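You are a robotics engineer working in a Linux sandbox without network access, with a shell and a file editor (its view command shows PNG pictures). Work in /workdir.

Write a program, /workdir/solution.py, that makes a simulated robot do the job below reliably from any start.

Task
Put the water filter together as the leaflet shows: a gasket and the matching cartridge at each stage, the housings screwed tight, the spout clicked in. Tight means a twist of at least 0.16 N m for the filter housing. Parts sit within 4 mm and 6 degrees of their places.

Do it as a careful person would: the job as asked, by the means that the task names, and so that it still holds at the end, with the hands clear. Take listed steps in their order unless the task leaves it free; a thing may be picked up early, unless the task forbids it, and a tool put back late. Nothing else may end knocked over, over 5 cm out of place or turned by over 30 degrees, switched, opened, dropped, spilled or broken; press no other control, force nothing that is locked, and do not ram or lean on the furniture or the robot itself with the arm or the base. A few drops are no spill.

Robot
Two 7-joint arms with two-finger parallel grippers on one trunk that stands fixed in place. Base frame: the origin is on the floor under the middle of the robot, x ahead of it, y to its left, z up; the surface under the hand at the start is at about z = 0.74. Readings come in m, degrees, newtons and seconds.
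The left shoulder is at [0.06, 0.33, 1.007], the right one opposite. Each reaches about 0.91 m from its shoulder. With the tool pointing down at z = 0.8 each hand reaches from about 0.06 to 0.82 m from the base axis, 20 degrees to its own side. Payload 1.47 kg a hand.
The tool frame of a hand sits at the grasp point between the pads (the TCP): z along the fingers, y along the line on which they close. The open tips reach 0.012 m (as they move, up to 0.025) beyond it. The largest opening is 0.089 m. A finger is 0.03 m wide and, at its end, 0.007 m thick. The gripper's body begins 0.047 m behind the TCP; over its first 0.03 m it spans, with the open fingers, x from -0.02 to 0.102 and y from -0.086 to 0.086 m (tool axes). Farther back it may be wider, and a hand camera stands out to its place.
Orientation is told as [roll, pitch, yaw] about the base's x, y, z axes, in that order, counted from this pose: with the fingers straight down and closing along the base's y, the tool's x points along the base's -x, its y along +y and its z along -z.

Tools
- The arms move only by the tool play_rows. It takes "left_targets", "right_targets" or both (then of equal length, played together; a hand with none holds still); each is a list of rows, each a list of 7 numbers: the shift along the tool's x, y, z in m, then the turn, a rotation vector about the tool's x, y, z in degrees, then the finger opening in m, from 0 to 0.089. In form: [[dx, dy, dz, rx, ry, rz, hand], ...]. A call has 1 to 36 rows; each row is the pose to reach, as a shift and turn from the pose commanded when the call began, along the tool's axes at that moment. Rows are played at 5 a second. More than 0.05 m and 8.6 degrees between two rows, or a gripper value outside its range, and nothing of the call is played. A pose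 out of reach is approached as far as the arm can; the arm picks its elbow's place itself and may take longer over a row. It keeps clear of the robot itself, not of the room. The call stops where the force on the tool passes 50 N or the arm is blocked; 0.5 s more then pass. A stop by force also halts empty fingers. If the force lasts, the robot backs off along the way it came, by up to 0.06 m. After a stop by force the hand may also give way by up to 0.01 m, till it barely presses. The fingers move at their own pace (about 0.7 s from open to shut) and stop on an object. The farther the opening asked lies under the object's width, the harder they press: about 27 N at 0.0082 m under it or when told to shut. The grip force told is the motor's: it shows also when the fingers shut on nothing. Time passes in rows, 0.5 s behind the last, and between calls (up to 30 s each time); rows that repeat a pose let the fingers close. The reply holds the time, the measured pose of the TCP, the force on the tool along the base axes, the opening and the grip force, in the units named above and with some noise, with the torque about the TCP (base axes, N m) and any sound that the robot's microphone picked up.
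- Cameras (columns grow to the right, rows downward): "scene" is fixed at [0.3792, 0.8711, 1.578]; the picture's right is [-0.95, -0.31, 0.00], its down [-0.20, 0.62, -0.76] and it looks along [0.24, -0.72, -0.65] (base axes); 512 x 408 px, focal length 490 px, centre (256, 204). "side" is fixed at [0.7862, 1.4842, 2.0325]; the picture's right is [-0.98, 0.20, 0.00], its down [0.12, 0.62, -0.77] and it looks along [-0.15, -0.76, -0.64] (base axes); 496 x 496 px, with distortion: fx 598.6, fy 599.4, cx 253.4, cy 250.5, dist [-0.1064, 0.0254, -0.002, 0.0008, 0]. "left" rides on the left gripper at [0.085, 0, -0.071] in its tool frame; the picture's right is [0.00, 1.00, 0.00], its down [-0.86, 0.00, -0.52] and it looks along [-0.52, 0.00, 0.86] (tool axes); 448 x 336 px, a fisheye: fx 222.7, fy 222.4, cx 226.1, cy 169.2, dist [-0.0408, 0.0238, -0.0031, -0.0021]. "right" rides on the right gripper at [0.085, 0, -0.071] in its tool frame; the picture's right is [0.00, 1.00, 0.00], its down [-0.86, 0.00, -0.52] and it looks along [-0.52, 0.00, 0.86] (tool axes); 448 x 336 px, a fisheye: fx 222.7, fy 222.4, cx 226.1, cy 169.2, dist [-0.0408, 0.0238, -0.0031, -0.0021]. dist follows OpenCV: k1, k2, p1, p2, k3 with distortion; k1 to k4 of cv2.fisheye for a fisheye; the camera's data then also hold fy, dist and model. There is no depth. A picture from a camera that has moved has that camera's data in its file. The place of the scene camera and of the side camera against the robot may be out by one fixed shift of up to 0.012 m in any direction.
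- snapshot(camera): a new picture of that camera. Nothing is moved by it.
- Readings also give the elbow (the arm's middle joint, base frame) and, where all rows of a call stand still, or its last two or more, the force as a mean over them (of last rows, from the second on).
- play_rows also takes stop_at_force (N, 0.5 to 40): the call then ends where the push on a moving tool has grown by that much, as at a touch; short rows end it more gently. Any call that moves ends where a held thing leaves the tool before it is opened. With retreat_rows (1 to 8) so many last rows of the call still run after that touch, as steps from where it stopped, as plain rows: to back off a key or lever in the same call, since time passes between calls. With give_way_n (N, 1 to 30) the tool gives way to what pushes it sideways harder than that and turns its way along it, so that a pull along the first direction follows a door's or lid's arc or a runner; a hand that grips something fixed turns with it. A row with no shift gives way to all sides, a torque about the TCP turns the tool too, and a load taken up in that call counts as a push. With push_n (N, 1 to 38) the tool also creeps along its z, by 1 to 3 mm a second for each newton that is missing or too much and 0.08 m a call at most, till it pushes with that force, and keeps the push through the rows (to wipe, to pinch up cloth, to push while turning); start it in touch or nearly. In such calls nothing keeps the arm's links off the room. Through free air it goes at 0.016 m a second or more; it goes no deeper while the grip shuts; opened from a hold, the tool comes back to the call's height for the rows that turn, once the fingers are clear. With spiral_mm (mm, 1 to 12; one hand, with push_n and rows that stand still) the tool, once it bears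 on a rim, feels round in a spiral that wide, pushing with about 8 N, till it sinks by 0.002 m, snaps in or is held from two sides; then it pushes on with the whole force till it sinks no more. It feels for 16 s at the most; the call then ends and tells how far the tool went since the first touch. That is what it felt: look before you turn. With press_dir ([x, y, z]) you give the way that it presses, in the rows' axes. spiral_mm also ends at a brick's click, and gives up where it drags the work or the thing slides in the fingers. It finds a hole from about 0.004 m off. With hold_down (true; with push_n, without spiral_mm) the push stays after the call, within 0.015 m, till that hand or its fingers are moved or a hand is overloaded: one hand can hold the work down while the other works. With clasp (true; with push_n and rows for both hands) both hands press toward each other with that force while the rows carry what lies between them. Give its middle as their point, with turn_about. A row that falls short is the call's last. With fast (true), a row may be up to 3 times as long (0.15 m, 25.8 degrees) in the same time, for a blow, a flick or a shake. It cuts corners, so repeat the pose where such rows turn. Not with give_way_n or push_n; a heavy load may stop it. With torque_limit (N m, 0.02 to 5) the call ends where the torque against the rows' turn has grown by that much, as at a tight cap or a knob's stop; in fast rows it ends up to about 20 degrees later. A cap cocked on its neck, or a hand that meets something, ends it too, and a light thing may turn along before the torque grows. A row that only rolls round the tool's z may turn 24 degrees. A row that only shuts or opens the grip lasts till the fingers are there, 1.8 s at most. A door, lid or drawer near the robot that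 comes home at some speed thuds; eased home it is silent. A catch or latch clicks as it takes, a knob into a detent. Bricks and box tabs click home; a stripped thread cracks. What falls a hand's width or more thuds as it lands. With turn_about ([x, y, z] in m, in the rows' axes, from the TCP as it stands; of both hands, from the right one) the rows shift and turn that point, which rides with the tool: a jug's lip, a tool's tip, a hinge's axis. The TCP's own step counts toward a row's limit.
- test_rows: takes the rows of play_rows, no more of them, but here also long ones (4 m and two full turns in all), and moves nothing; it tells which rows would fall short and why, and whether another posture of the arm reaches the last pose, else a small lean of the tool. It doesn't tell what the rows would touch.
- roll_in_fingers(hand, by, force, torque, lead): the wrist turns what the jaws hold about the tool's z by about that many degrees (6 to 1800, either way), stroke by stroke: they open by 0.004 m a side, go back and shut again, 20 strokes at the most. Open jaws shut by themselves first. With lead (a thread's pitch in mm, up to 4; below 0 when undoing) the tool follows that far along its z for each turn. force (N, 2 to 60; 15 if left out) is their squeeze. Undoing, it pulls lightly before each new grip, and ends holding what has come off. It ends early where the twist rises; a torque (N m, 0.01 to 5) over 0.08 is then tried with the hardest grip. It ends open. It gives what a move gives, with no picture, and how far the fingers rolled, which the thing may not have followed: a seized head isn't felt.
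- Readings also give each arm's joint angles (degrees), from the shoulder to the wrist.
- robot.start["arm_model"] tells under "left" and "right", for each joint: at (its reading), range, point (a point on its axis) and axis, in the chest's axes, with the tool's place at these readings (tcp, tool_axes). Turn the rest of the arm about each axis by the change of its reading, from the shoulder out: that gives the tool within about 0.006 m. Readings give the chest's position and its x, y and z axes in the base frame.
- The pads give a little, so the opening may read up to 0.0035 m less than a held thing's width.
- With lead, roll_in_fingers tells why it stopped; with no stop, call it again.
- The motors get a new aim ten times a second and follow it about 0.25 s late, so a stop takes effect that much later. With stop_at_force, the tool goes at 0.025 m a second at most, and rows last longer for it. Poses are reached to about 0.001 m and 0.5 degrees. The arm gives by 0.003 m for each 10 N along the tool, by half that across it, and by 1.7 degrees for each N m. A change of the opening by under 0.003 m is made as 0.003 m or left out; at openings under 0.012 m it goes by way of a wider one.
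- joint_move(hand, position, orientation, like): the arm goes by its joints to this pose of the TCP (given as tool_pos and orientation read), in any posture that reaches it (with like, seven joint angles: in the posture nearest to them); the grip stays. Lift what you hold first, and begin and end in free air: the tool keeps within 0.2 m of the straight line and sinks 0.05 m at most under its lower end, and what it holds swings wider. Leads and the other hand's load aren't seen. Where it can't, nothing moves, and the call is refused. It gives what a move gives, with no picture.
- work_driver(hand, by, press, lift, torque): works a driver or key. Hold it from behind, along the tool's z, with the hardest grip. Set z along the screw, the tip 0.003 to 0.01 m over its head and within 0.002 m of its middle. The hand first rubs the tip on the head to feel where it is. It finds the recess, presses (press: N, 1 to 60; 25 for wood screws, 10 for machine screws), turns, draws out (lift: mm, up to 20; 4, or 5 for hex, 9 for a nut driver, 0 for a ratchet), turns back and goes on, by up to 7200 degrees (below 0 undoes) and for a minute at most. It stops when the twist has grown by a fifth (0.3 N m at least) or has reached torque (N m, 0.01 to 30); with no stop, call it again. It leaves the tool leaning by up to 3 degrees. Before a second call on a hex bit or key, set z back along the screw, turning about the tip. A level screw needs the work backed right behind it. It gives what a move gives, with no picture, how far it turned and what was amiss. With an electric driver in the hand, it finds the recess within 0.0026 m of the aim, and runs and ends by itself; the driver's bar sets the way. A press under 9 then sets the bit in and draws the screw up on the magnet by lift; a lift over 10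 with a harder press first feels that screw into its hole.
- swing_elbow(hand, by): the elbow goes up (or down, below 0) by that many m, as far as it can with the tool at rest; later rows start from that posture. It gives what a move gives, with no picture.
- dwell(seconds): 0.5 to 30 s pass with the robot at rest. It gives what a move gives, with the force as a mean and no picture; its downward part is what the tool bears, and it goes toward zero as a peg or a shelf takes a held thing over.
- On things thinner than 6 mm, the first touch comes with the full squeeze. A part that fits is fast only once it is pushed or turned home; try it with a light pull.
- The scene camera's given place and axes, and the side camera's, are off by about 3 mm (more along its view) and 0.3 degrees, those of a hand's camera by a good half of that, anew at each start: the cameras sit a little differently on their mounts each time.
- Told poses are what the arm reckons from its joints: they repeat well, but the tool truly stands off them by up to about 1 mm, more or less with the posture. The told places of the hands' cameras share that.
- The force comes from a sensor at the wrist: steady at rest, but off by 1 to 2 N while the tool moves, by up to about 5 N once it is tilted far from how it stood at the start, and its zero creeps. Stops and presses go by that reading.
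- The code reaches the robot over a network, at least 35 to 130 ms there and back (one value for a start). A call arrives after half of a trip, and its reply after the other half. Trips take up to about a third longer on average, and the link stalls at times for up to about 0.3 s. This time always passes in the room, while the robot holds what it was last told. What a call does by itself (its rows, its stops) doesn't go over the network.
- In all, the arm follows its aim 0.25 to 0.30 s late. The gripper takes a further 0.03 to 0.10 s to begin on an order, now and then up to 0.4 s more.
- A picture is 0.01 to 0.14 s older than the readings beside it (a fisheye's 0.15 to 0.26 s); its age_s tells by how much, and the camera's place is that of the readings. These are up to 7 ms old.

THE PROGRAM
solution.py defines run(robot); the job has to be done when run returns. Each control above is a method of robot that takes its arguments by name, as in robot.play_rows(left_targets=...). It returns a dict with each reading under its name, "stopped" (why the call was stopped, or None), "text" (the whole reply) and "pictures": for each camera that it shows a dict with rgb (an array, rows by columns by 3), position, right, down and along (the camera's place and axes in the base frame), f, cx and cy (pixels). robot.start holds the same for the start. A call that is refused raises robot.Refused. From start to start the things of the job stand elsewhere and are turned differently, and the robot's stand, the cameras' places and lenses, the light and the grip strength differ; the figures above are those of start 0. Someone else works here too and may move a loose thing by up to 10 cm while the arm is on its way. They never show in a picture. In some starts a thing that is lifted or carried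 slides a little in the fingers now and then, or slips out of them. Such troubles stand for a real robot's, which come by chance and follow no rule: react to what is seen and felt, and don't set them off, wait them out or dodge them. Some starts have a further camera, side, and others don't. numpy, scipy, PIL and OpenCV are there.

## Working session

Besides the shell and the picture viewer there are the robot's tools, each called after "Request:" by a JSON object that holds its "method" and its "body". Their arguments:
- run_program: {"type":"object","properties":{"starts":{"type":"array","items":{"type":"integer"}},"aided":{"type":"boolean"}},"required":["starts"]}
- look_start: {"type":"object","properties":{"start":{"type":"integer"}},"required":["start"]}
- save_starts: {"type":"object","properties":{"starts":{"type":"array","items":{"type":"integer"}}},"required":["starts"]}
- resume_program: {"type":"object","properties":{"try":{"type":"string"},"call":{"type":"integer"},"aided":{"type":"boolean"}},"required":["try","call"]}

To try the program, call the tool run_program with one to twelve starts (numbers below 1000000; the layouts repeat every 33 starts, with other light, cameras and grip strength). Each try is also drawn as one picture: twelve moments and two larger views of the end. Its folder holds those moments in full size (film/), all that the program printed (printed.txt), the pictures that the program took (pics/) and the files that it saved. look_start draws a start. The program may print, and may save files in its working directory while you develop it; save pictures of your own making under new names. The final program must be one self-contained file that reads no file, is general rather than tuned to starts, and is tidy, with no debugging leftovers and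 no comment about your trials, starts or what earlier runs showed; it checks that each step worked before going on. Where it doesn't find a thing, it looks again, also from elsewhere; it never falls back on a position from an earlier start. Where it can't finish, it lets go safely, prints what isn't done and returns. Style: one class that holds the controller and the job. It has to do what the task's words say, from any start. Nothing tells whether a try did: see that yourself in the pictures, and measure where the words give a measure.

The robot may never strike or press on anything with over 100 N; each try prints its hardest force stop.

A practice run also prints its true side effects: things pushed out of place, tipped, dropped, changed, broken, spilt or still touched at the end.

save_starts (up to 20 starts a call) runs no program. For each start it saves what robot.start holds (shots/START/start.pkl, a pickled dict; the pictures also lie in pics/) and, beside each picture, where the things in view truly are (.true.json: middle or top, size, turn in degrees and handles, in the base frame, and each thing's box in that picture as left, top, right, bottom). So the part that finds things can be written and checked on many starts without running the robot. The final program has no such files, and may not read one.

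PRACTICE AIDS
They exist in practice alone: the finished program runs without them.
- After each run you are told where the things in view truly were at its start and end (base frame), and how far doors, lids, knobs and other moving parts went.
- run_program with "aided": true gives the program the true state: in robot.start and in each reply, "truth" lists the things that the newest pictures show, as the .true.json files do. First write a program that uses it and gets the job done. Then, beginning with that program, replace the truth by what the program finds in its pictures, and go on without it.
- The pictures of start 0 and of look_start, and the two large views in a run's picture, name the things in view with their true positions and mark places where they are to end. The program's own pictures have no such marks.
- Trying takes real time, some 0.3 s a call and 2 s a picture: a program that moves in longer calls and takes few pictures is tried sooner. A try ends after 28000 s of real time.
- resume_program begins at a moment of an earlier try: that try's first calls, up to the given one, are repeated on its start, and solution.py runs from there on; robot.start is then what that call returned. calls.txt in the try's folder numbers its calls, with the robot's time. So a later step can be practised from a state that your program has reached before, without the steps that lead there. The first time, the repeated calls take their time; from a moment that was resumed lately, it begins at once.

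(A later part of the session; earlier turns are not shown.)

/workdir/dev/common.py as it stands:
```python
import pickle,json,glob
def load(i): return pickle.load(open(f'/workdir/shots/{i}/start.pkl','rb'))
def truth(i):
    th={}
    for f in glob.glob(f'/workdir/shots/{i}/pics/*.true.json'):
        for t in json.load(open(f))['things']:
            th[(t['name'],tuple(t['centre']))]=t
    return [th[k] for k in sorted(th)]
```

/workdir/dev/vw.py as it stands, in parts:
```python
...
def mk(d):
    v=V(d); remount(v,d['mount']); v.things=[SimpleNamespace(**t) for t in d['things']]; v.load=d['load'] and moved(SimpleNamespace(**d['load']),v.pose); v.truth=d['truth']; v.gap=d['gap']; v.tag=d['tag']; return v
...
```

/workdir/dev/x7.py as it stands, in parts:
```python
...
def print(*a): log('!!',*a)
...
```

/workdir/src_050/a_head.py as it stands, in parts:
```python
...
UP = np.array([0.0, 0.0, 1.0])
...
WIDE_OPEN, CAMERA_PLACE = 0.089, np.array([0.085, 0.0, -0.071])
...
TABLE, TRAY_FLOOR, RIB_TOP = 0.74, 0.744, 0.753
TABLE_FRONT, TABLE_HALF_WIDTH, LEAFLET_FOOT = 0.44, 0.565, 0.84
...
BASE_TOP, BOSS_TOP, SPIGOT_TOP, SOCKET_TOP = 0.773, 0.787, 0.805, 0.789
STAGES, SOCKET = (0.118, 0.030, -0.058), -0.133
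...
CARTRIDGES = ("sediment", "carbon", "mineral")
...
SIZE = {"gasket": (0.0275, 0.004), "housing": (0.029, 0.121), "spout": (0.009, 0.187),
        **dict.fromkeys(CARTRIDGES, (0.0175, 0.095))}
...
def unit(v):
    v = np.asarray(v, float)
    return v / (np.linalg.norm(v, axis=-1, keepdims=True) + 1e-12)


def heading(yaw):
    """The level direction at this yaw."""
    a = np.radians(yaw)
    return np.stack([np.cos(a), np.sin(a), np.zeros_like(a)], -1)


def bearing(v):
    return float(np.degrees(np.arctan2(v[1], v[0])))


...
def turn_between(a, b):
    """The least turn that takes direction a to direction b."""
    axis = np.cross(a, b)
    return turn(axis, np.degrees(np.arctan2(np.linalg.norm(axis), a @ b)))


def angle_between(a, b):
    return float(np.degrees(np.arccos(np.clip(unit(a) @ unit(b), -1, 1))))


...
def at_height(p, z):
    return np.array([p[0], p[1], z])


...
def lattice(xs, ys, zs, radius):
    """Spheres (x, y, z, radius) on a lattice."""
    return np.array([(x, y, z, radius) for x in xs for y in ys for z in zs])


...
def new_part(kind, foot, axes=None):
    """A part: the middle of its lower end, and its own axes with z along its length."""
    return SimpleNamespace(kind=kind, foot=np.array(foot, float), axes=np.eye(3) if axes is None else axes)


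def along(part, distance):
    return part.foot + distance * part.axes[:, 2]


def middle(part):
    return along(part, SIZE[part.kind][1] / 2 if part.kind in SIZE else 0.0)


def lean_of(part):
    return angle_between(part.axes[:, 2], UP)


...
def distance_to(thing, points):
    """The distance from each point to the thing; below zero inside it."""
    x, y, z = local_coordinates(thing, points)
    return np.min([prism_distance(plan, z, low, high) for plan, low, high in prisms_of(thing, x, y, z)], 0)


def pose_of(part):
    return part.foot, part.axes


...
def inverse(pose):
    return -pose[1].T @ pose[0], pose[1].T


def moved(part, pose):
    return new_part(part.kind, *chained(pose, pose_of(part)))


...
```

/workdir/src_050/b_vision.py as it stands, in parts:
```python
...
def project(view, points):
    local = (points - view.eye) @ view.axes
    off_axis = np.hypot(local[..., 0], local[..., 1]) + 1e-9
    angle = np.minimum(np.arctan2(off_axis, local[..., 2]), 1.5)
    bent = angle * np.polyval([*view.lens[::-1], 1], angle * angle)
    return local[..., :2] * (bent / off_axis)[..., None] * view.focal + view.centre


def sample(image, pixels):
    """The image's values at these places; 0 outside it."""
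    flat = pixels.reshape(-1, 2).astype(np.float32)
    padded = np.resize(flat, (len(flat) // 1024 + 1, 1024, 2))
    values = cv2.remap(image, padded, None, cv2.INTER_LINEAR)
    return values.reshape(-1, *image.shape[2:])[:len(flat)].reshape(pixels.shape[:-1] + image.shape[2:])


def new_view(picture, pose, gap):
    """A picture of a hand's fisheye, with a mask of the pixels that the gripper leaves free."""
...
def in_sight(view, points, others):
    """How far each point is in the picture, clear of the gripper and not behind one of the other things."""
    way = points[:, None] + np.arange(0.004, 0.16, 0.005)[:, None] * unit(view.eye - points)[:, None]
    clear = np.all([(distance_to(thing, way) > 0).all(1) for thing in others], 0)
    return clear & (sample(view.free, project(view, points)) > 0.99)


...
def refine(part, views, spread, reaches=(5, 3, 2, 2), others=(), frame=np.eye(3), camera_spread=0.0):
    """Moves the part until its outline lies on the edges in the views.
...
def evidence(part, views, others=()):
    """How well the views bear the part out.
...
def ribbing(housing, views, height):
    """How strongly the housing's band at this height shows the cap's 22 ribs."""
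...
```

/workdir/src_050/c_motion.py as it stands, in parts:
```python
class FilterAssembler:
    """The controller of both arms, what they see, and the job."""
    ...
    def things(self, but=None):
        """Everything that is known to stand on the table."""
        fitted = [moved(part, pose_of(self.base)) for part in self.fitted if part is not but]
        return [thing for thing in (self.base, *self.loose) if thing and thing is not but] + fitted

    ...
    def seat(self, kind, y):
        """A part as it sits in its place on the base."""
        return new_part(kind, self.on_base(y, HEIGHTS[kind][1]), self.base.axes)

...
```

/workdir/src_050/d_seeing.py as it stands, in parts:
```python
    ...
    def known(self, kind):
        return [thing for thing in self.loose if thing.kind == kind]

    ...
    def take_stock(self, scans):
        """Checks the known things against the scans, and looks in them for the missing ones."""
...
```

```bash
cd /workdir && cat src/f_job.py; cat dev/vw.py dev/pm.py; cat dev/dbg3.py
```

```text
    # ------------------------------------------------------------------ the job

    def seen_at(self, kind, y, views):
        """The part that the views show in or on this place of the base; None if they show none.

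        One view doesn't tell the height of a tall part, which then is the one that was felt.
        """
        seat, others = self.seat(kind, y), self.things()
        parts, spread = [seat], (0.002, 0.002, 0.0005, 1, 1, 1)
        if kind == "gasket" or len(views) > 1:
            parts.append(new_part(kind, seat.foot + 0.006 * UP, seat.axes))
            spread = (0.003, 0.003, 0.004, 5, 5, 1)
        if kind == "gasket":
            parts += [new_part(kind, seat.foot + 0.008 * UP + off * heading(yaw), turn(heading(yaw + 90), 18))
                      for off, yaw in product((0.002, 0.007, 0.012), np.arange(0, 360, 45.0))]
        part = best_fit(parts, views, spread, others)
        return part if self.borne_out(part, views, others) else None

    def sits(self, part, y):
        off = middle(part) - middle(self.seat(part.kind, y))
        is_fast = part.kind != "spout" or "snap" in self.heard
        return is_fast and max(np.hypot(*off[:2]), abs(off[2])) < 0.004 and lean_of(part) < 6

    def nearer_hand(self, y):
        return "left" if self.on_base(y, TABLE)[1] > 0 else "right"

    def fit(self, kind, y, put_in):
        """Brings a part to its place and puts it in, unless one that was lost from sight is there already."""
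        part = None
        self.loose = [thing for thing in self.loose if not self.is_round_boss(thing, y)]
        if self.missing(kind):
            hand, target = self.nearer_hand(y), middle(self.seat(kind, y))
            views = [view for yaw in (-30, 30) for view in self.look_at(hand, target, yaw, 0.25, 55)]
            self.check_base(hand)
            part = self.seen_at(kind, y, views)
        if not part:
            hand = self.bring(self.berth(kind, y))
            put_in(hand, y)
            self.let_go(hand)
            part = self.seen_at(kind, y, [self.look(hand)])
        if part and kind == "gasket" and not self.sits(part, y):
            part = self.ease_down(part, y)
        if not part or not self.sits(part, y):
            self.loose += [part] if part and kind != "gasket" else []
            raise RuntimeError(f"the {kind} is not seen to sit in its place")
        self.fitted.append(moved(self.seat(kind, y), inverse(pose_of(self.base))))

    def lower_tips(self, hand, z, step):
        """Lowers the load till the fingertips are at this height."""
        spheres, (p, frame) = gripper_spheres(self.gap(hand)), self.pose(hand)
        tips = p[2] + (spheres[:, :3] @ frame[2] - spheres[:, 3]).min()
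        self.lower(hand, self.held(hand).foot[2] - (tips - z), step)

    def put_gasket_in(self, hand, y):
        """A ring that is held across is an oval, and round again once it is down over the spigot.

        One that is held by its wall is let go just over the boss, where the inner finger meets the spigot.
        """
        by_wall = grasp_of(self.load[hand]) == WALL
        if not by_wall:
            self.lower_tips(hand, BOSS_TOP + 0.003, 0.005)
            self.glide(hand, rest=2)
            if self.gap(hand) < 0.05:
                raise RuntimeError("the gasket isn't round")
        self.inspect_load(hand)
        self.settle(hand, *self.upright_at(hand, self.on_base(y, self.held(hand).foot[2])))
        self.lower_tips(hand, SPIGOT_TOP - 0.004 if by_wall else BASE_TOP + 0.002, 0.002)

    def ease_down(self, ring, y):
        """Nudges the low side of a ring that hangs on its boss inwards and presses it down. Gives the ring as it is."""
        def tips_at(p, z, gap):
            return at_height(p, z + tip_reach(gap))

        hand, low = self.nearer_hand(y), unit(at_height(ring.axes[:, 2], 0))
        wide, snug, narrow = 0.066, 0.0575, 0.047
        frame = min((tool_frame(bearing(low) + spin) for spin in (90, -90)),
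                    key=lambda frame: abs(self.twist(hand, ring.foot, frame) - 180))
        self.opening[hand] = wide
        if not self.look_from(hand, tips_at(ring.foot, 0.83, wide), frame):
            raise RuntimeError("the gasket is out of reach")
        self.check_base(hand)
        boss = self.on_base(y, TABLE)
        self.glide(hand, tips_at(ring.foot, BASE_TOP + 0.002, snug), step=0.005, stop_at_force=4)
        self.opening[hand] = snug
        self.glide(hand, tips_at(boss - 0.0025 * low, BASE_TOP + 0.002, snug), step=0.002, rest=2)
        self.opening[hand] = wide - 0.002
        self.glide(hand, tips_at(boss, BASE_TOP + 0.002, snug), rest=1)
        self.shift(hand, 0.025 * UP, step=0.01)
        self.set_fingers(hand, narrow)
        self.glide(hand, tips_at(boss, BASE_TOP + 0.004, narrow), step=0.003, stop_at_force=4)
        self.withdraw(hand, 0.03)
        self.opening[hand] = OPENINGS["gasket"][0]
        self.withdraw(hand, 0.03)
        return self.seen_at("gasket", y, [self.look(hand)])

    def sink(self, hand, z):
        """Lowers the load towards its seat at this height. Gives how far above that it stops."""
        self.lower(hand, z + 0.025, step=0.005)
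        return self.lower(hand, z - 0.008) - z

    def put_cartridge_in(self, hand, _):
        """A cartridge that bears on the spigot feels for the way in."""
        if 0.007 < self.sink(hand, BOSS_TOP) < 0.022:
            self.glide(hand, rest=4, push_n=8, spiral_mm=4, press_dir=self.down(hand))
        if self.held(hand).foot[2] > BOSS_TOP + 0.007:
            raise RuntimeError("the cartridge doesn't go down to its seat")

    def put_housing_on(self, hand, _):
        """A housing that is down over its cartridge stays there; screwing it on shows whether it has met its thread."""
        if self.sink(hand, HEIGHTS["housing"][1]) > 0.05:
            raise RuntimeError("the housing doesn't go over its cartridge")

    def find_socket(self, hand):
        """Touches the socket's rim with the spout, then tries places round its middle till the stem goes in.

        The stem's place is well known along the line on which the fingers close, and less well across it.
        """
        closing = unit(at_height(self.aim[hand][1][:, 1], 0))
        across, over = np.cross(UP, closing), self.on_base(SOCKET, SOCKET_TOP + 0.006)
        self.settle(hand, *self.upright_at(hand, at_height(over + 0.008 * closing, HEIGHTS["spout"][0])))
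        self.touch(hand, SOCKET_TOP)
        for i, j in sorted(product(range(-4, 5), (0, 1, -1)), key=lambda place: np.hypot(place[0], 1.5 * place[1])):
            self.shift(hand, (over[2] - self.held(hand).foot[2]) * UP)
            self.settle(hand, *self.upright_at(hand, over + 0.0018 * (i * across + j * closing)))
            if self.lower(hand, SOCKET_TOP - 0.008, force=8) < SOCKET_TOP - 0.006:
                self.lower(hand, SOCKET_TOP - 0.02)
                return
        raise RuntimeError("the spout doesn't go into its socket")

    def put_spout_in(self, hand, _):
        self.find_socket(hand)
        self.heard = ""
        for _ in range(3):
            if "snap" not in self.heard:
                self.glide(hand, rest=5, push_n=19, press_dir=self.down(hand))
        self.shift(hand, ARM_GIVE * self.readings[hand + "_wrist_force"][2] * UP, step=0.004)
        if "snap" not in self.heard:
            raise RuntimeError("the spout doesn't click in")

    def fit_gasket(self, stage):
        self.fit("gasket", STAGES[stage], self.put_gasket_in)

    def fit_cartridge(self, stage):
        self.fit(self.cartridges[stage], STAGES[stage], self.put_cartridge_in)

    def fit_housing(self, stage):
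        self.fit("housing", STAGES[stage], self.put_housing_on)

    def fit_spout(self):
        self.fit("spout", SOCKET, self.put_spout_in)

    def screw_housing(self, stage):
        y, z = STAGES[stage], HEIGHTS["housing"][1] + SIZE["housing"][1] - 0.012
        hand = self.nearer_hand(y)
        frame = tool_frame(bearing(self.on_base(y, z) - SHOULDER[hand]) + 270)
        self.park(other(hand))
        self.opening[hand] = OPENINGS["housing"][0]
        if not self.travel(hand, self.on_base(y, z + 0.05), frame):
            raise RuntimeError("the housing is out of reach")
        self.check_base(hand)
        self.close_on(hand, "housing", self.on_base(y, z), frame)
        reply = self.command("roll_in_fingers", hand=hand, by=1800, force=20, torque=TIGHT_TORQUE, lead=THREAD_PITCH)
        self.aim[hand], self.opening[hand] = self.pose(hand), OPENINGS["housing"][0]
        self.withdraw(hand)
        self.rolled[y] += abs(reply["fingers rolled"])
        if "torque asked for" not in (reply["stopped"] or "") or self.rolled[y] < 0.75 * THREAD_ANGLE:
            raise RuntimeError("the housing isn't screwed down")

    def recover(self):
        """Takes the hands up and away from whatever went wrong."""
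        for hand in HANDS:
            if self.load[hand]:
                if self.held(hand).foot[2] < HEIGHTS[self.load[hand].kind][0] - 0.002:
                    self.lift(hand)
            elif self.aim[hand][0][2] < 1.0:
                if self.grips(hand):
                    self.set_fingers(hand, min(WIDE_OPEN, self.gap(hand) + 0.018))
                self.withdraw(hand, 0.08)

    def attempt(self, step, *arguments):
        """Runs a step till it works, within reason, shunning the poses in which it failed. Tells whether it did."""
        troubles, self.setbacks = (RuntimeError, ValueError, self.robot.Refused), []
        for _ in range(10):
            try:
                step(*arguments)
                return True
            except troubles as trouble:
                print(f"Trouble: {trouble}.")
            self.setbacks += [(hand, *self.aim[hand]) for hand in HANDS]
            with suppress(*troubles):
                self.recover()
        return False

    def clear_hands(self, put_away):
        for hand in HANDS:
            if self.load[hand]:
                put_away(hand)
            self.park(hand)

    def steps(self):
        stages = list(enumerate(("left", "middle", "right")))
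        return [("find the parts", self.survey),
                *[(f"seat the {name} gasket", self.fit_gasket, i) for i, name in stages[::-1]],
                *[(f"seat the {name} cartridge", self.fit_cartridge, i) for i, name in stages[::-1]],
                *[(f"{verb} the {name} housing", step, i) for i, name in stages
                  for verb, step in (("put on", self.fit_housing), ("tighten", self.screw_housing))],
                ("click the spout in", self.fit_spout)]

    def assemble(self):
        steps = self.steps()
        while steps and self.attempt(*steps[0][1:]):
            steps.pop(0)
        if not any(self.attempt(self.clear_hands, put_away) for put_away in (self.set_down, self.lay_down)):
            steps.append(("take the hands clear",))
        left_over = ", ".join(step[0] for step in steps)
        print(f"Not done: {left_over}." if steps else "The water filter is put together.")
import sys,glob,pickle; sys.path.insert(0,'/workdir/dev')
from pv import *
def LV(run):
    D=pickle.load(open(f'/workdir/runs/{run}/views.pkl','rb'))
    for d in D: d['pic']['rgb']=cv2.imdecode(d['pic']['rgb'],1)
    return D
def mk(d):
    v=V(d); remount(v,d['mount']); v.things=[SimpleNamespace(**t) for t in d['things']]; v.load=d['load'] and moved(SimpleNamespace(**d['load']),v.pose); v.truth=d['truth']; v.gap=d['gap']; v.tag=d['tag']; return v
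if __name__=='__main__':
    ims=[];tags=[]
    for a in sys.argv[2:]:
        run,idx=a.split(':'); D=LV(run)
        for i in eval('['+idx+']'):
            v=mk(D[i]); ims.append(draw(v,[v.load] if v.load and 'd' in sys.argv[1] else [],2)); tags.append(f'{run[4:]} v{i} {D[i]["tag"][:14]}')
    n=int(sys.argv[1][0]); mont(ims,n,'/workdir/view/v1.png',min(1,1900/n/896),tags)
import sys,glob,cv2,numpy as np
run,lo,hi=sys.argv[1],int(sys.argv[2]),int(sys.argv[3]); n=int(sys.argv[4]) if len(sys.argv)>4 else 4
F=sorted((int(f.split('/')[-1].split('_')[0]),f) for f in glob.glob(f'/workdir/runs/{run}/pics/*.png')); F=[f for i,f in F if lo<=i<=hi]
I=[]
for f in F:
    im=cv2.resize(cv2.imread(f),(448,336)); cv2.putText(im,f.split('/')[-1],(5,18),0,0.6,(0,255,255),2); I.append(im)
while len(I)%n: I.append(0*I[0])
cv2.imwrite('/workdir/view/v1.png',np.vstack([np.hstack(I[i:i+n]) for i in range(0,len(I),n)]))


import pickle, builtins, time, traceback, re
def log(*a):
    with open('log.txt','a') as f: builtins.print(*a,file=f)
np.set_printoptions(precision=1,suppress=True,linewidth=200)
def mm(v): return '['+' '.join('%.1f'%(1000*x) for x in np.atleast_1d(v))+']'
def print(*a): log('!!',*a); builtins.print(*a)
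class Dbg(FilterAssembler):
    def __init__(s,robot):
        super().__init__(robot); s.views=[]; s.tag=''; s.truth=[]; s.ncall=0; s.tv=0; s.states={}; s.nc=0
    def t(s): return '%d/%d'%(s.readings['time_s'],s.ncall)
    def squeeze(s,h): return s.readings[h+'_finger_force']
    def J(s,h): return 'J'+str([int(j) for j in s.joints(h)])
    def command(s,name,**k):
        r=super().command(name,**k); s.ncall+=1
        if name=='snapshot':
            s.truth=r.get('truth') or []; h=k['camera']
            p=dict(r['pictures'][h]); p['rgb']=cv2.imencode('.png',p['rgb'])[1]
            s.views.append(dict(tag=s.tag,hand=h,pic=p,pose=s.pose(h),gap=s.gap(h),truth=s.truth,mount=s.mounting[h].copy(),load=s.load[h] and vars(s.load[h]).copy(),oload=s.load[other(h)] and vars(s.held(other(h))).copy(),opose=s.pose(other(h)),ogap=s.gap(other(h)),things=[vars(t).copy() for t in s.things()],t=s.t()))
        heard=[l for l in r['text'].split('\n') if l.startswith('heard') or 'leant' in l or 'touch' in l and 'stopped' not in l]
        if heard: log('  ',s.t(),name,heard)
        if r['stopped'] and 'changed by as much' not in r['stopped']: log('  ',s.t(),name,'STOP',r['stopped'][:160])
        if name=='roll_in_fingers': log('  ',s.t(),'rolled',r['fingers rolled'],r['strokes'],mm(s.pose(k['hand'])[0]))
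        if 'spiral_mm' in k: log('  ',s.t(),'FEEL')
        return r
    def err(s,part):
        T=[t for t in s.truth if part.kind in t['name']]
        if not T: return 'tilt %.1f'%lean_of(part)
        c=middle(part)
        if part.kind=='spout': c=c-0.028*part.axes[:,0]
        t=min(T,key=lambda t:np.linalg.norm(np.array(t['centre'])-c)); e=c-t['centre']
        if part.kind in('base','tray'): e[2]=0
        return 'err %s tilt %.1f/%s'%(mm(e),lean_of(part),t['tilt'])+(' yaw %.1f/%s'%(bearing(part.axes[:,0]),t['yaw']+90) if part.kind in('base','tray','spout') else '')
    def borne_out(s,part,views,others,**k):
        ok=super().borne_out(part,views,others,**k)
        if views:
            ev=evidence(part,views,others)
            if ok or len(views)<3 or ev[1]>0.25: log('    ','v%d'%(len(s.views)-1),part.kind,'OK' if ok else 'NO',len(views),'ev %.2f %.2f %.2f'%ev,'sc %.2f'%(ev[1]+ev[2]/2),mm(middle(part)),s.err(part))
        return ok
    def arm_can(s,hand,poses):
        ok=super().arm_can(hand,poses); s.ncall+=1; s.nc+=not ok
        return ok
    def travel(s,hand,p,frame,**k):
        s.nc=0; ok=super().travel(hand,p,frame,**k)
        if not ok or s.nc: log('  ',s.t(),'travel ok' if ok else 'TRAVEL FAILED',hand,mm(p),frame[:,2],'tw %d lag %.1f cannot %d'%(s.twist(hand,p,frame),s.lag(hand),s.nc),s.J(hand))
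        return ok
    def straighten(s,hand):
        a=s.J(hand); super().straighten(hand); log('  ',s.t(),'STRAIGHTEN',hand,a,s.J(hand))
    def attempt(s,step,*a):
        s.tag=step.__name__+str(a); log(s.t(),s.tag,'cpu %d'%time.process_time())
        s.states[s.ncall]=pickle.dumps({k:v for k,v in vars(s).items() if k not in('robot','views','states','readings','truth','steps')})
        return super().attempt(step,*a)
    def close_on(s,hand,kind,p,frame):
        try: super().close_on(hand,kind,p,frame)
        finally: log('  ',s.t(),'grip',hand,kind,'lean %d twist %d'%(angle_between(frame[:,2],-UP),s.twist(hand,p,frame)),'gap',s.gap(hand),s.squeeze(hand),'miss',mm(s.pose(hand)[0]-p),'Fz',s.readings[hand+'_wrist_force'][2])
    def lower(s,hand,z,*a,**k):
        r=super().lower(hand,z,*a,**k); log('  ',s.t(),'lower to',mm(z),'got',mm(s.held(hand).foot),'F',s.readings[hand+'_wrist_force'],'gap',s.gap(hand),s.squeeze(hand),'lean %d twist %d'%(angle_between(s.aim[hand][1][:,2],-UP),s.twist_now(hand))); return r
    def inspect_load(s,hand):
        a=s.load[hand]; r=super().inspect_load(hand); b=s.load[hand]
        log('     in hand change',r,mm(b.foot-a.foot),np.degrees(Rotation.from_matrix(b.axes@a.axes.T).as_rotvec())); return r
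    def fit_load(s,hand,view,slides,swings,play):
        l,sc=super().fit_load(hand,view,slides,swings,play); p=moved(l,s.pose(hand)); log('       fit_load v%d'%(len(s.views)-1),len(slides),len(swings),'score %.2f'%sc,s.err(p)); return l,sc
    def set_down(s,hand):
        log('  ',s.t(),'SET DOWN'); return super().set_down(hand)
    def scan(s,*a,**k):
        log('  ',s.t(),'scan',a,k); return super().scan(*a,**k)
def go(s,f):
    t0=time.time()
    try: f()
    except Exception: log(traceback.format_exc()); builtins.print('CRASHED')
    finally: log(s.t(),'real %d'%(time.time()-t0)); pickle.dump(s.views,open('views.pkl','wb')); pickle.dump(s.states,open('states.pkl','wb'))
def run(robot):
    s=Dbg(robot); go(s,s.assemble)
```

```bash
cd /workdir && python3 dev/pm.py 050_start325 435 512 4
```

```text
(no output)
```

View /workdir/view/v1.png

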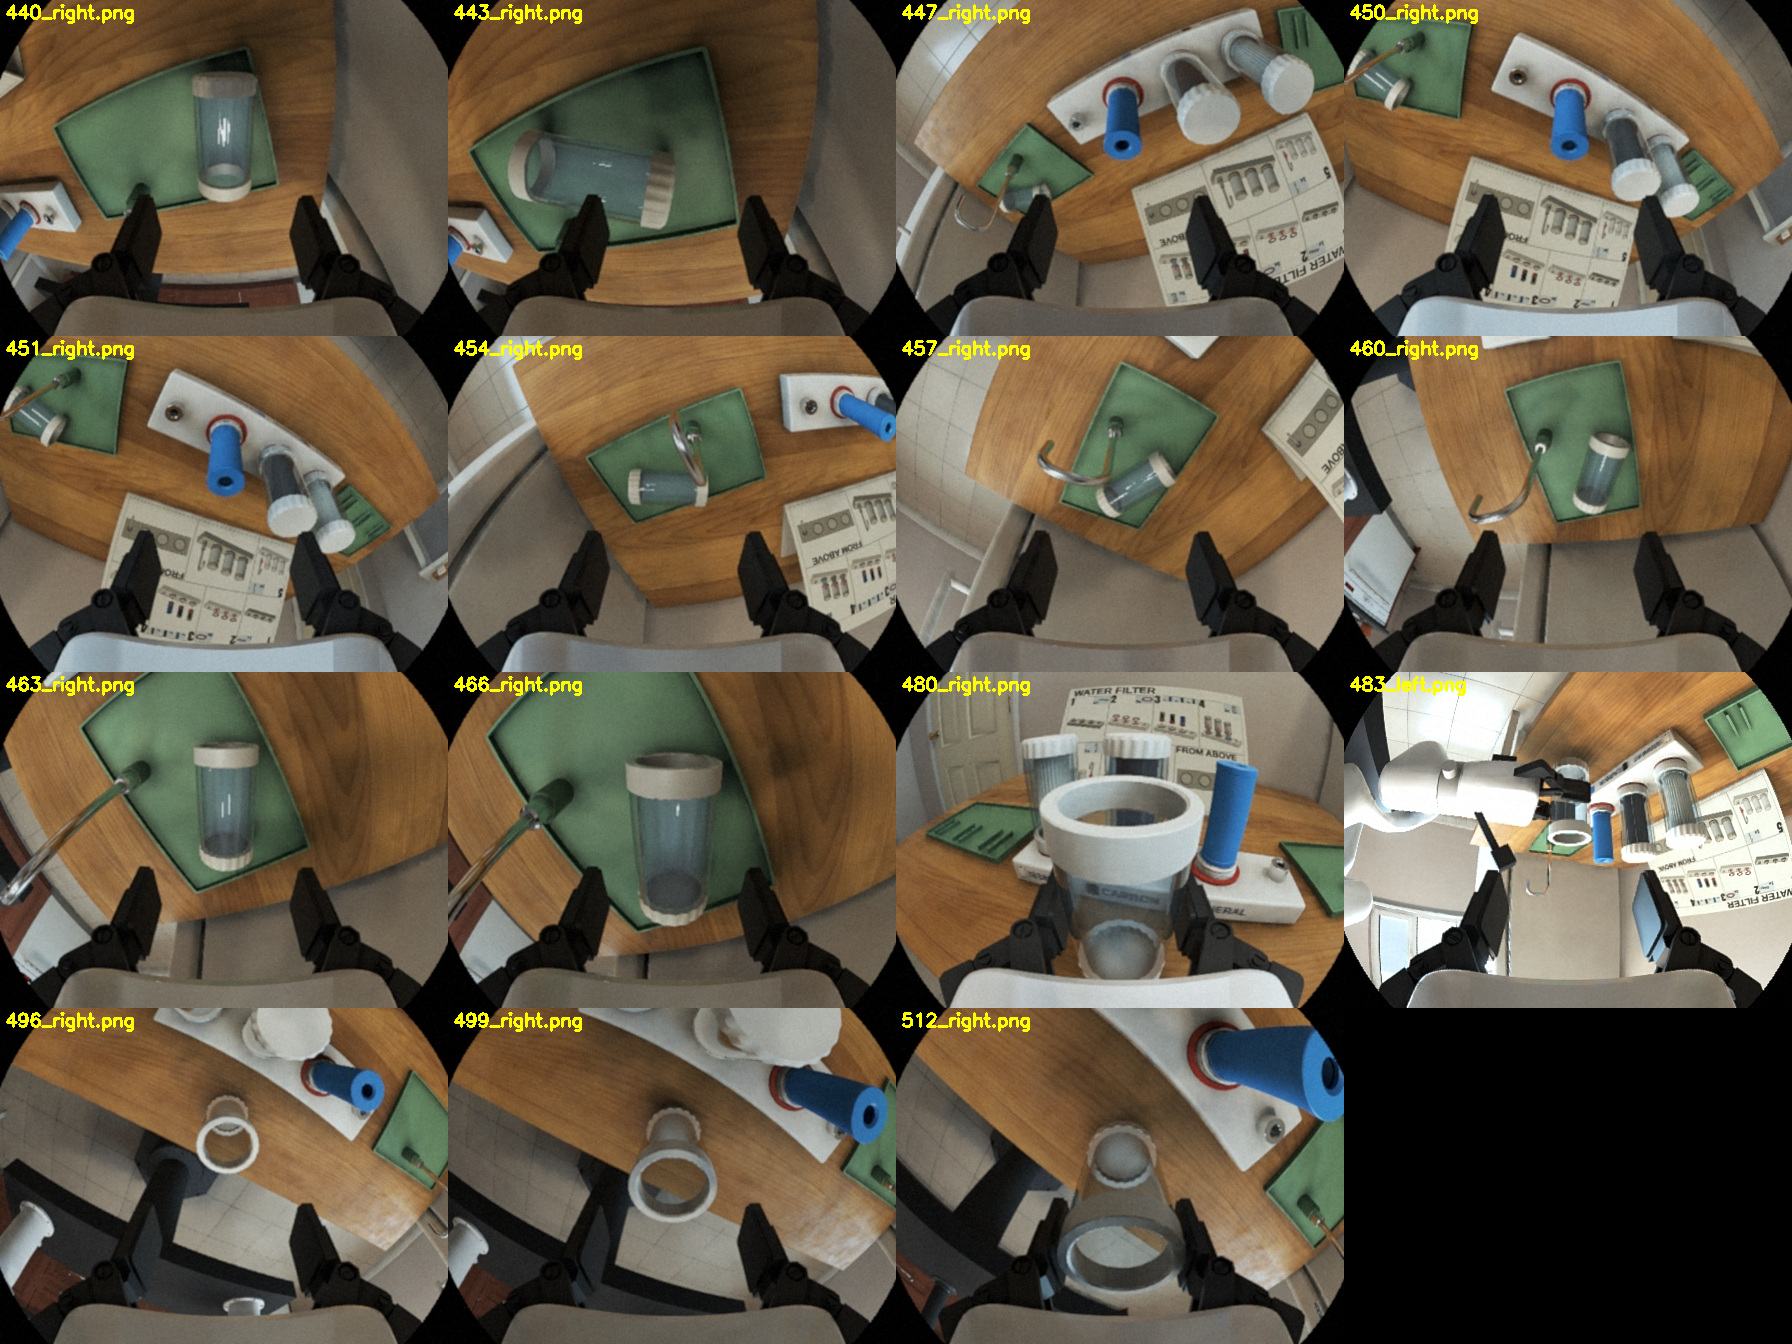

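```bash
cd /workdir && cat dev/pv.py; cat dev/q26.py; cat dev/q25.py; cat runs/050_start325/pics/454_right.json; sed -n 280,315p <(cat src/c_motion.py src/d_seeing.py); ls runs/*/views.pkl | wc -l; nproc
```

```text
import sys,time; sys.path.insert(0,'/workdir/dev')
from ds import *
exec(open('/workdir/src/a_head.py').read()+open('/workdir/src/b_vision.py').read())
np.set_printoptions(precision=3,suppress=True,linewidth=220)
def V(d):
    v=new_view(d['pic'],d['pose'],d['gap']); v.hand=d['hand']; return v
def cmap(v):
    m=v.maps; im=m['white'][...,None]*[255,255,255]+m['green'][...,None]*[0,160,0]+m['red'][...,None]*[255,0,0]+m['blue'][...,None]*[0,0,255]+m['black'][...,None]*[200,0,200]
    return im*(0.4+0.6*v.free[...,None])+(1-v.free[...,None])*40
def masked(v): return v.rgb*(0.6+0.4*v.free[...,None])+(1-v.free[...,None])*[0,0,70]
def draw(v,parts,sc=2,shape=None,im=None):
    im=cv2.resize(np.clip(v.rgb if im is None else im,0,255).astype(np.uint8),None,fx=sc,fy=sc,interpolation=cv2.INTER_CUBIC)
    for p in parts:
        P,o,sh=outline(SHAPES[p.kind],p.foot,p.axes,v.eye)
        for u in project(v,P[sh]): cv2.circle(im,tuple(int(round(x*16)) for x in (u+0.5)*sc-0.5),16,(0,255,255),-1,cv2.LINE_AA,4)
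    return im
def tbase(D):
    b=[t for t in alltruth(D) if 'base' in t['name']][0]; return new_part('base',at_height(b['centre'],TABLE))
def tparts(D):
    out=[]
    for t in alltruth(D):
        n=t['name']; c=np.array(t['centre'],float)
        k=next((k for k in list(SIZE)+['tray','base'] if k in n),None)
        if k is None: continue
        if k=='spout': p=new_part(k,at_height(c,t['foot_top_z'][0])+0.031*heading(t['yaw']+90),turn(UP,t['yaw']+90)@turn([0,-1,0],2))
        elif k in('tray','base'): p=new_part(k,at_height(c,TABLE),turn(UP,t['yaw']+90))
        else: p=new_part(k,c-UP*SIZE[k][1]/2)
        p.tilt=t['tilt']; out.append(p)
    return out
def calviews(D):
    vs=[V(d) for d in D]
    for v,d in zip(vs,D): v.tag=d['tag']
    for h in HANDS:
        b=tbase(D); c=[v for v in vs if v.hand==h and v.tag in('cal','find')]
        m=refine(b,c,(.01,.01,.0007,.2,.2,3),reaches=(8,5,3,2,2),camera_spread=1)
        for v in vs:
            if v.hand==h and v.tag not in('cal','find'): remount(v,m)
    return vs
def ptilt(p): return angle_between(p.axes[:,2],UP)
def oldview(f):
    d=pickle.load(open('/workdir/runs/'+f+'.pkl','rb')); st=d['state']; e=np.array(d['pic']['position'])
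    h=min(HANDS,key=lambda h:np.linalg.norm(e-st[h+'_tool_pos']))
    pose=(np.array(st[h+'_tool_pos']),Rotation.from_euler('xyz',st[h+'_orientation'],degrees=True).as_matrix()@FINGERS_DOWN)
    v=new_view(h,d['pic'],pose,st[h+'_finger_gap']); v.gap=st[h+'_finger_gap']; v.truth=d['truth']; return v
import sys,pickle; sys.path.insert(0,'/workdir/dev')
import common
from vw import LV, mk
exec(''.join(open(f).read() for f in sorted(glob.glob('/workdir/src/[a-f]_*.py'))) if (glob:=__import__('glob')) else '')
class R:
    def __init__(s,i): s.start={k:v for k,v in common.load(i).items() if k!='pictures'}
D=LV('049_start315'); vs=[mk(D[i]) for i in (76,77,78)]; T=vs[-1].things
s=FilterAssembler(R(315%33)); s.base=T[0]; s.table_middle=m=s.base.foot[1]; s.loose=[t for t in T[1:] if t.kind in('tray','spout','housing')]
s.fitted=[moved(x,inverse(pose_of(s.base))) for x in T[1:] if x.kind in CARTRIDGES+('gasket',)]
lo,hi=np.array([TABLE_FRONT+0.005,m-0.55]),np.array([LEAFLET_FOOT+0.02,m-0.15]); print(lo,hi)
s.take_stock([(vs,lo,hi)])
for h in s.known('housing'): print(middle(h),h.axes[:,2],evidence(h,vs,s.things(h)))
import sys,pickle,time,glob,re; sys.path.insert(0,'/workdir/dev')
import common
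from vw import mk
exec(''.join(open(f).read() for f in sorted(glob.glob('/workdir/src/[a-f]_*.py'))))
def mm(v): return '['+' '.join('%.0f'%(1000*x) for x in np.atleast_1d(v))+']'
class R:
    def __init__(s,i): s.start={k:v for k,v in common.load(i).items() if k!='pictures'}
F={}
for f in sorted(glob.glob('/workdir/runs/0[234]*/views.pkl')):
    if int(f.split('/')[-2][:3])>=25: F[f.split('/')[-2].split('_')[1]]=f if len(open(f.replace('views.pkl','log.txt')).read().split('survey'))>1 else F.get(f.split('/')[-2].split('_')[1])
for f in [f for f in F.values() if f][int(sys.argv[1])::2]:
    run=f.split('/')[-2]; D=[d for d in pickle.load(open(f,'rb')) if d['tag'].startswith('survey')]
    r=[d for d in D if d['hand']=='right'][-3:]; l=[d for d in D if d['hand']=='left' and len(d['things'])==1][-3:]
    for d in r+l: d['pic']['rgb']=cv2.imdecode(d['pic']['rgb'],1)
    s=FilterAssembler(R(int(run.split('start')[1])%33)); s.base=mk(l[-1]).things[0]; s.table_middle=m=s.base.foot[1]
    scans=[([mk(d) for d in g],np.array([TABLE_FRONT+0.005,m+o-0.2]),np.array([LEAFLET_FOOT+0.02,m+o+0.2])) for g,o in((r,-0.35),(l,0.35))]
    t0=time.process_time(); s.take_stock(scans); T=[t for d in r+l for t in d['truth']]; bad=[]; worst=0
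    for g in s.loose:
        if g.kind=='tray' or not T: continue
        c=middle(g)-0.028*g.axes[:,0]*(g.kind=='spout'); u=min((u for u in T if g.kind in u['name']),key=lambda u:np.linalg.norm(c-u['centre']),default=None)
        if u is None: continue
        e=np.linalg.norm(c-u['centre']); worst=max(worst,e); wrong=False
        if g.kind=='housing' and u['tilt']>45: wrong=abs(lean_of(g)-u['tilt'])>4
        if e>0.006 or wrong: bad.append((g.kind,mm(c-u['centre']),round(lean_of(g))))
    print(run[9:],'cpu %.0f worst %.0f'%(time.process_time()-t0,worst*1000),[k for k in COUNT if s.missing(k)] or '',bad or '',end='; ',flush=True)
{"position": [0.5457, -0.3226, 1.0693], "right": [0.2608, 0.9654, -0.0011], "down": [0.75, -0.2019, 0.6298], "along": [0.6079, -0.1651, -0.7767], "f": 222.7, "cx": 226.1, "cy": 169.2, "fy": 222.4, "dist": [-0.0408, 0.0238, -0.0031, -0.0021], "model": "fisheye", "age_s": 0.178}    def is_contorted(self, hand):
        """Whether the elbow or the wrist has turned over, or would on the way to pointing down."""
        _, _, upper_arm, _, forearm, wrist, _ = self.joints(hand)
        return abs(upper_arm) > 80 or abs(forearm) > 110 or wrist < 10

    def parking(self, hand):
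        twist = np.clip(self.twist_now(hand), 30, 330)
        return PARKING[hand], tool_frame(bearing(PARKING[hand] - SHOULDER[hand]) + twist)

    def straighten(self, hand):
        """Brings the arm into its usual posture. It is folded first, since a stretched one would swing wide."""
        p, fingers = at_height(self.aim[hand][0], PARKING[hand][2]), self.aim[hand][1][:, 2]
        self.glide(hand, self.drawn_in(hand, p, fingers))
        self.glide(hand, self.drawn_in(hand, p, fingers, FOLDED_STRETCH), rest=1)
        self.swing_to(hand, *self.parking(hand))

    def park(self, hand):
        if not self.load[hand] and np.linalg.norm(self.aim[hand][0] - PARKING[hand]) > 0.02:
            if not self.travel(hand, *self.parking(hand)):
                self.straighten(hand)

    # ------------------------------------------------------------------ seeing

    def look(self, hand):
        picture = self.command("snapshot", camera=hand)["pictures"][hand]
        view = new_view(picture, self.pose(hand), self.gap(hand))
        remount(view, self.mounting[hand])
        return view

    def look_from(self, hand, p, frame):
        """The view from this pose in a list, which is empty if the hand can't get there."""
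        self.park(other(hand))
        return [self.look(hand)] if self.travel(hand, self.drawn_in(hand, p, frame[:, 2]), frame) else []

    def look_at(self, hand, target, yaw, distance, steepness):
        """Looks at the target from `steepness` above the level, clear of the fingers."""
143
2
```

```bash
cd /workdir && cat > dev/q27.py <<'E'
import sys,pickle,json,glob; sys.path.insert(0,'/workdir/dev')
import common
exec(''.join(open(f).read() for f in sorted(glob.glob('/workdir/src/[a-f]_*.py'))))
np.set_printoptions(precision=3,suppress=True,linewidth=200)
class R:
    def __init__(s,i): s.start={k:v for k,v in common.load(i).items() if k!='pictures'}
CAM=np.array([[0,1,0],[-0.857,0,-0.515],[-0.515,0,0.857]]).T
def PV(run,name,gap=0.075):
    f=f'/workdir/runs/{run}/pics/{name}'; p=json.load(open(f+'.json')); p['rgb']=cv2.imread(f+'.png')[...,::-1]
    A=np.array([p['right'],p['down'],p['along']]).T; frame=Rotation.from_matrix(A@CAM.T).as_matrix()
    return new_view(p,(np.array(p['position'])-frame@CAMERA_PLACE,frame),gap)
if __name__=='__main__':
    run='050_start325'; vs=[PV(run,f'{i}_right') for i in (454,457,460)]
    s=FilterAssembler(R(325%33)); s.base=new_part('base',[0.645,-0.012,TABLE]); s.table_middle=m=-0.012
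    s.fitted=[moved(s.seat(k,y),inverse(pose_of(s.base))) for y,c in zip(STAGES,CARTRIDGES) for k in ('gasket',c)]+[moved(s.seat('housing',y),inverse(pose_of(s.base))) for y in STAGES[:2]]
    lo,hi=np.array([TABLE_FRONT+0.005,m-0.55]),np.array([LEAFLET_FOOT+0.02,m-0.15])
    s.take_stock([(vs,lo,hi)])
    for h in s.loose: print(h.kind,middle(h),h.axes[:,2],np.array(evidence(h,vs,s.things(h))))
    h=s.known('housing')[0]
    for v in vs+[PV(run,f'{i}_right') for i in (463,466)]:
        print(ribbing(h,[v],0.009),ribbing(h,[v],0.112))
E
python3 dev/q27.py
```

```text
tray [ 0.717 -0.36   0.74 ] [-0. -0.  1.] [0.988 0.726 0.837]
housing [ 0.742 -0.387  0.772] [-0.316 -0.949  0.01 ] [0.99  0.565 0.407]
spout [ 0.659 -0.326  0.836] [-0.039 -0.007  0.999] [0.993 0.583 0.307]
0.14082205986861346 0.24638332427564275
0.13251285306816926 0.08154160940134765
0.09702668472204293 0.13430698105427105
0.19633303967805762 0.03163711479852897
0.08668608686030807 0.2271454605227045
```

```bash
cd /workdir && cat > dev/q28.py <<'E'
"""dataset of views with housings"""
import sys,pickle,glob; sys.path.insert(0,'/workdir/dev')
import common
from vw import mk
exec(''.join(open(f).read() for f in sorted(glob.glob('/workdir/src/[a-f]_*.py'))))
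out=[]; seen=set()
for f in sorted(glob.glob('/workdir/runs/0[234]*/views.pkl'))[::-1]:
    run=f.split('/')[-2]
    if int(run[:3])<25 or run.split('_')[1] in seen: continue
    D=pickle.load(open(f,'rb'))
    if len(D)<40: continue
    seen.add(run.split('_')[1])
    for i,d in enumerate(D):
        T=[SimpleNamespace(**t) for t in d['things']]
        for k,h in enumerate(T):
            if h.kind!='housing': continue
            e=np.array(d['pic']['position']); 
            if np.linalg.norm(middle(h)-e)>0.42 or angle_between(middle(h)-e,d['pic']['along'])>50: continue
            if distance_to(T[0],at_height(h.foot,BASE_TOP))<0.001: continue
            out.append((run,i,k,d,lean_of(h)>45))
pickle.dump(out,open('/workdir/dev/hs.pkl','wb')); print(len(seen),len(out),sum(o[4] for o in out))
E
time python3 dev/q28.py
```

```text
67 1879 511
real	0m5.074s
user	0m2.582s
sys	0m1.868s
```

```bash
cd /workdir && cat > dev/q29.py <<'E'
"""refit and cache the housing views"""
import sys,pickle,glob; sys.path.insert(0,'/workdir/dev')
import common
from vw import mk
exec(''.join(open(f).read() for f in sorted(glob.glob('/workdir/src/[a-f]_*.py'))))
H=pickle.load(open('/workdir/dev/hs.pkl','rb')); out=[]
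def get(o):
    run,i,k,d,ly=o[:5]; d=dict(d); d['pic']=dict(d['pic']); d['pic']['rgb']=cv2.imdecode(d['pic']['rgb'],1); v=mk(d); h=v.things[k]
    return v,h,[t for t in v.things if t is not h]+([v.load] if v.load else [])
if __name__=='__main__':
  for o in H:
    v,h,others=get(o)
    refine(h,[v],(0.003,0.003,0.0002,0,0,3*(lean_of(h)>45)),others=others)
    ev=evidence(h,[v],others)
    if ev[0]>0.5 and ev[1]+ev[2]/2>0.46: out.append((*o,pose_of(h),ev))
  pickle.dump(out,open('/workdir/dev/hs2.pkl','wb')); print(len(out),sum(o[4] for o in out))
E
time python3 dev/q29.py
cat > dev/q30.py <<'E'
import sys; sys.path.insert(0,'/workdir/dev')
from q29 import *
H=pickle.load(open('/workdir/dev/hs2.pkl','rb')); Rr=[]
for o in H:
    if not o[4]: continue
    v,h,others=get(o); h.foot,h.axes=o[5]
    Rr.append((np.linalg.norm(middle(h)-v.eye),ribbing(h,[v],0.009),ribbing(h,[v],0.112)))
Rr=np.array(Rr)
for a,b in((0,.17),(.17,.22),(.22,.28),(.28,.35),(.35,.5)):
    r=Rr[(Rr[:,0]>=a)&(Rr[:,0]<b)]; print(a,b,len(r),'wrong',(r[:,1]>r[:,2]).sum(),'foot',np.percentile(r[:,1],[5,50,95]).round(2),'cap',np.percentile(r[:,2],[5,50,95]).round(2))
E
python3 dev/q30.py
```

```text
1442 409
0 0.17 40 wrong 1 foot [0.03 0.08 0.17] cap [0.13 0.36 0.68]
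0.17 0.22 39 wrong 10 foot [0.02 0.09 0.28] cap [0.   0.39 0.81]
0.22 0.28 119 wrong 12 foot [0.   0.07 0.18] cap [0.   0.45 0.85]
0.28 0.35 148 wrong 34 foot [0.   0.08 0.18] cap [0.   0.37 0.8 ]
0.35 0.5 63 wrong 24 foot [0.   0.07 0.18] cap [0.   0.31 0.63]
real	1m37.271s
user	1m36.772s
sys	0m0.555s
```

```bash
cd /workdir && cat > dev/q31.py <<'E'
import sys; sys.path.insert(0,'/workdir/dev')
from q29 import *
H=pickle.load(open('/workdir/dev/hs2.pkl','rb')); Rr=[]
DISC=lattice(*[np.arange(-0.02,0.021,0.002)]*2,[0],0)[:,:3]
def face(h,v,others,top):
    L=SIZE['housing'][1]; z=L*top; out=h.axes[:,2]*(1 if top else -1)
    P=along(h,z)+DISC@h.axes.T; rays=unit(P-v.eye); c=-rays@out
    if c.min()<0.05: return 0,np.nan,np.nan,np.nan
    Q=P+rays*(0.0145/c)[:,None]-along(h,z)+0.0145*out
    ok=(np.linalg.norm(DISC,axis=1)<0.02)&(np.linalg.norm(Q,axis=1)<0.02)
    if ok.any(): ok[ok]&=in_sight(v,P[ok],others)
    if not ok.any(): return 0,np.nan,np.nan,np.nan
    px=project(v,P[ok]); rgb=sample(v.rgb,px)
    ang=bearing((v.eye-along(h,z))@h.axes)+np.arange(-50,51,10.)
    band=sample(v.rgb,project(v,along(h,abs(z-0.008))+0.0285*heading(ang)@h.axes.T))
    a,b=np.log(np.median(rgb,0)+4),np.log(np.median(band,0)+4); d=a-b
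    return ok.sum(),sample(v.maps['white'],px).mean(),d.mean(),np.linalg.norm(d-d.mean())
if __name__=='__main__':
  for o in H:
    v,h,others=get(o); h.foot,h.axes=o[5]
    Rr.append((o[4],np.linalg.norm(middle(h)-v.eye),ribbing(h,[v],0.009),ribbing(h,[v],0.112),*face(h,v,others,0),*face(h,v,others,1)))
  np.save('/workdir/dev/hs3.npy',Rr)
E
time python3 dev/q31.py; python3 - <<'E'
import numpy as np
np.set_printoptions(precision=2,suppress=True,linewidth=200)
R=np.load('/workdir/dev/hs3.npy'); P=[0,2,10,50,90,98,100]
for name,m,c in (('lying mouth',R[:,0]==1,4),('lying cap',R[:,0]==1,8),('standing cap',R[:,0]==0,8)):
    r=R[m&(R[:,c]>=10)]; print(name,len(r),'of',m.sum())
    for j,n in enumerate(('white','light','hue')): print('  ',n,np.percentile(r[:,c+1+j],P))
E
```

```text
lying mouth 32 of 409
   white [0.   0.   0.   0.08 0.36 0.78 0.78]
   light [-1.1  -1.07 -0.88 -0.68 -0.33 -0.3  -0.3 ]
   hue [0.03 0.04 0.05 0.11 0.26 0.28 0.29]
lying cap 27 of 409
   white [0.   0.   0.01 1.   1.   1.   1.  ]
   light [-1.04 -1.02 -0.93 -0.1   0.11  0.16  0.19]
   hue [0.   0.01 0.01 0.03 0.1  0.15 0.18]
standing cap 867 of 1033
   white [0.04 0.46 0.82 1.   1.   1.   1.  ]
   light [-0.23 -0.1   0.01  0.36  0.73  0.87  1.93]
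   hue [0.   0.01 0.02 0.07 0.18 0.24 0.41]
real	0m50.039s
user	0m49.530s
sys	0m0.664s
```

```bash
cd /workdir && cat > dev/q32.py <<'E'
import sys; sys.path.insert(0,'/workdir/dev')
from q29 import *
H=pickle.load(open('/workdir/dev/hs2.pkl','rb')); out=[]
def strip(h,v,zs,r=0.0285):
    """log shade on the band: heights x angles, and whether it is free"""
    a=bearing((v.eye-along(h,np.mean(zs)))@h.axes)+np.arange(-70,71,1.0)
    P=h.foot+(r*heading(a)+zs[:,None,None]*UP)@h.axes.T; px=project(v,P)
    return np.log(sample(v.rgb,px).mean(-1)+4),sample(v.free,px)>0.99,P
Z=np.arange(-0.004,0.0201,0.001)
def both(h,v,others):
    r=[]
    for zs in (Z,0.121-Z):
        s,f,P=strip(h,v,zs); r.append((s,f,in_sight(v,P[12],others)))
    return r
if __name__=='__main__':
  for o in H:
    if not o[4]: continue
    v,h,others=get(o); h.foot,h.axes=o[5]
    out.append((o[0],o[1],o[2],np.linalg.norm(middle(h)-v.eye),both(h,v,others)))
  from q27 import PV
  h=new_part('housing',[0,0,0],turn_between(UP,unit([-0.316,-0.949,0.01]))); h.foot=np.array([0.742,-0.387,0.772])-0.0605*h.axes[:,2]
  for i in (454,457,460,463,466):
    v=PV('050_start325',f'{i}_right'); refine(h,[v],(0.003,0.003,0.0002,0,0,3)); out.append(('325',i,0,np.linalg.norm(middle(h)-v.eye),both(h,v,[new_part('spout',[0.659,-0.326,0.743])])))
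  pickle.dump(out,open('/workdir/dev/hs4.pkl','wb'))
  ims=[]
  for o in out[-5:]+out[::12]:
    ims.append(np.hstack([np.pad(np.clip((s-np.median(s[6:16]))*400+128,0,255)*(0.3+0.7*f),2) for s,f,_ in o[4]]))
  ims=ims[:39]; 
  while len(ims)%3: ims.append(0*ims[0])
  cv2.imwrite('/workdir/view/v1.png',cv2.resize(np.vstack([np.hstack([np.pad(x,((2,2),(8,8))) for x in ims[i:i+3]]) for i in range(0,len(ims),3)]),None,fx=2,fy=2.5))
E
time python3 dev/q32.py
```

```text
[ WARN:0@17.158] global loadsave.cpp:1063 imwrite_ Unsupported depth image for selected encoder is fallbacked to CV_8U.

real	0m17.674s
user	0m17.104s
sys	0m0.700s
```

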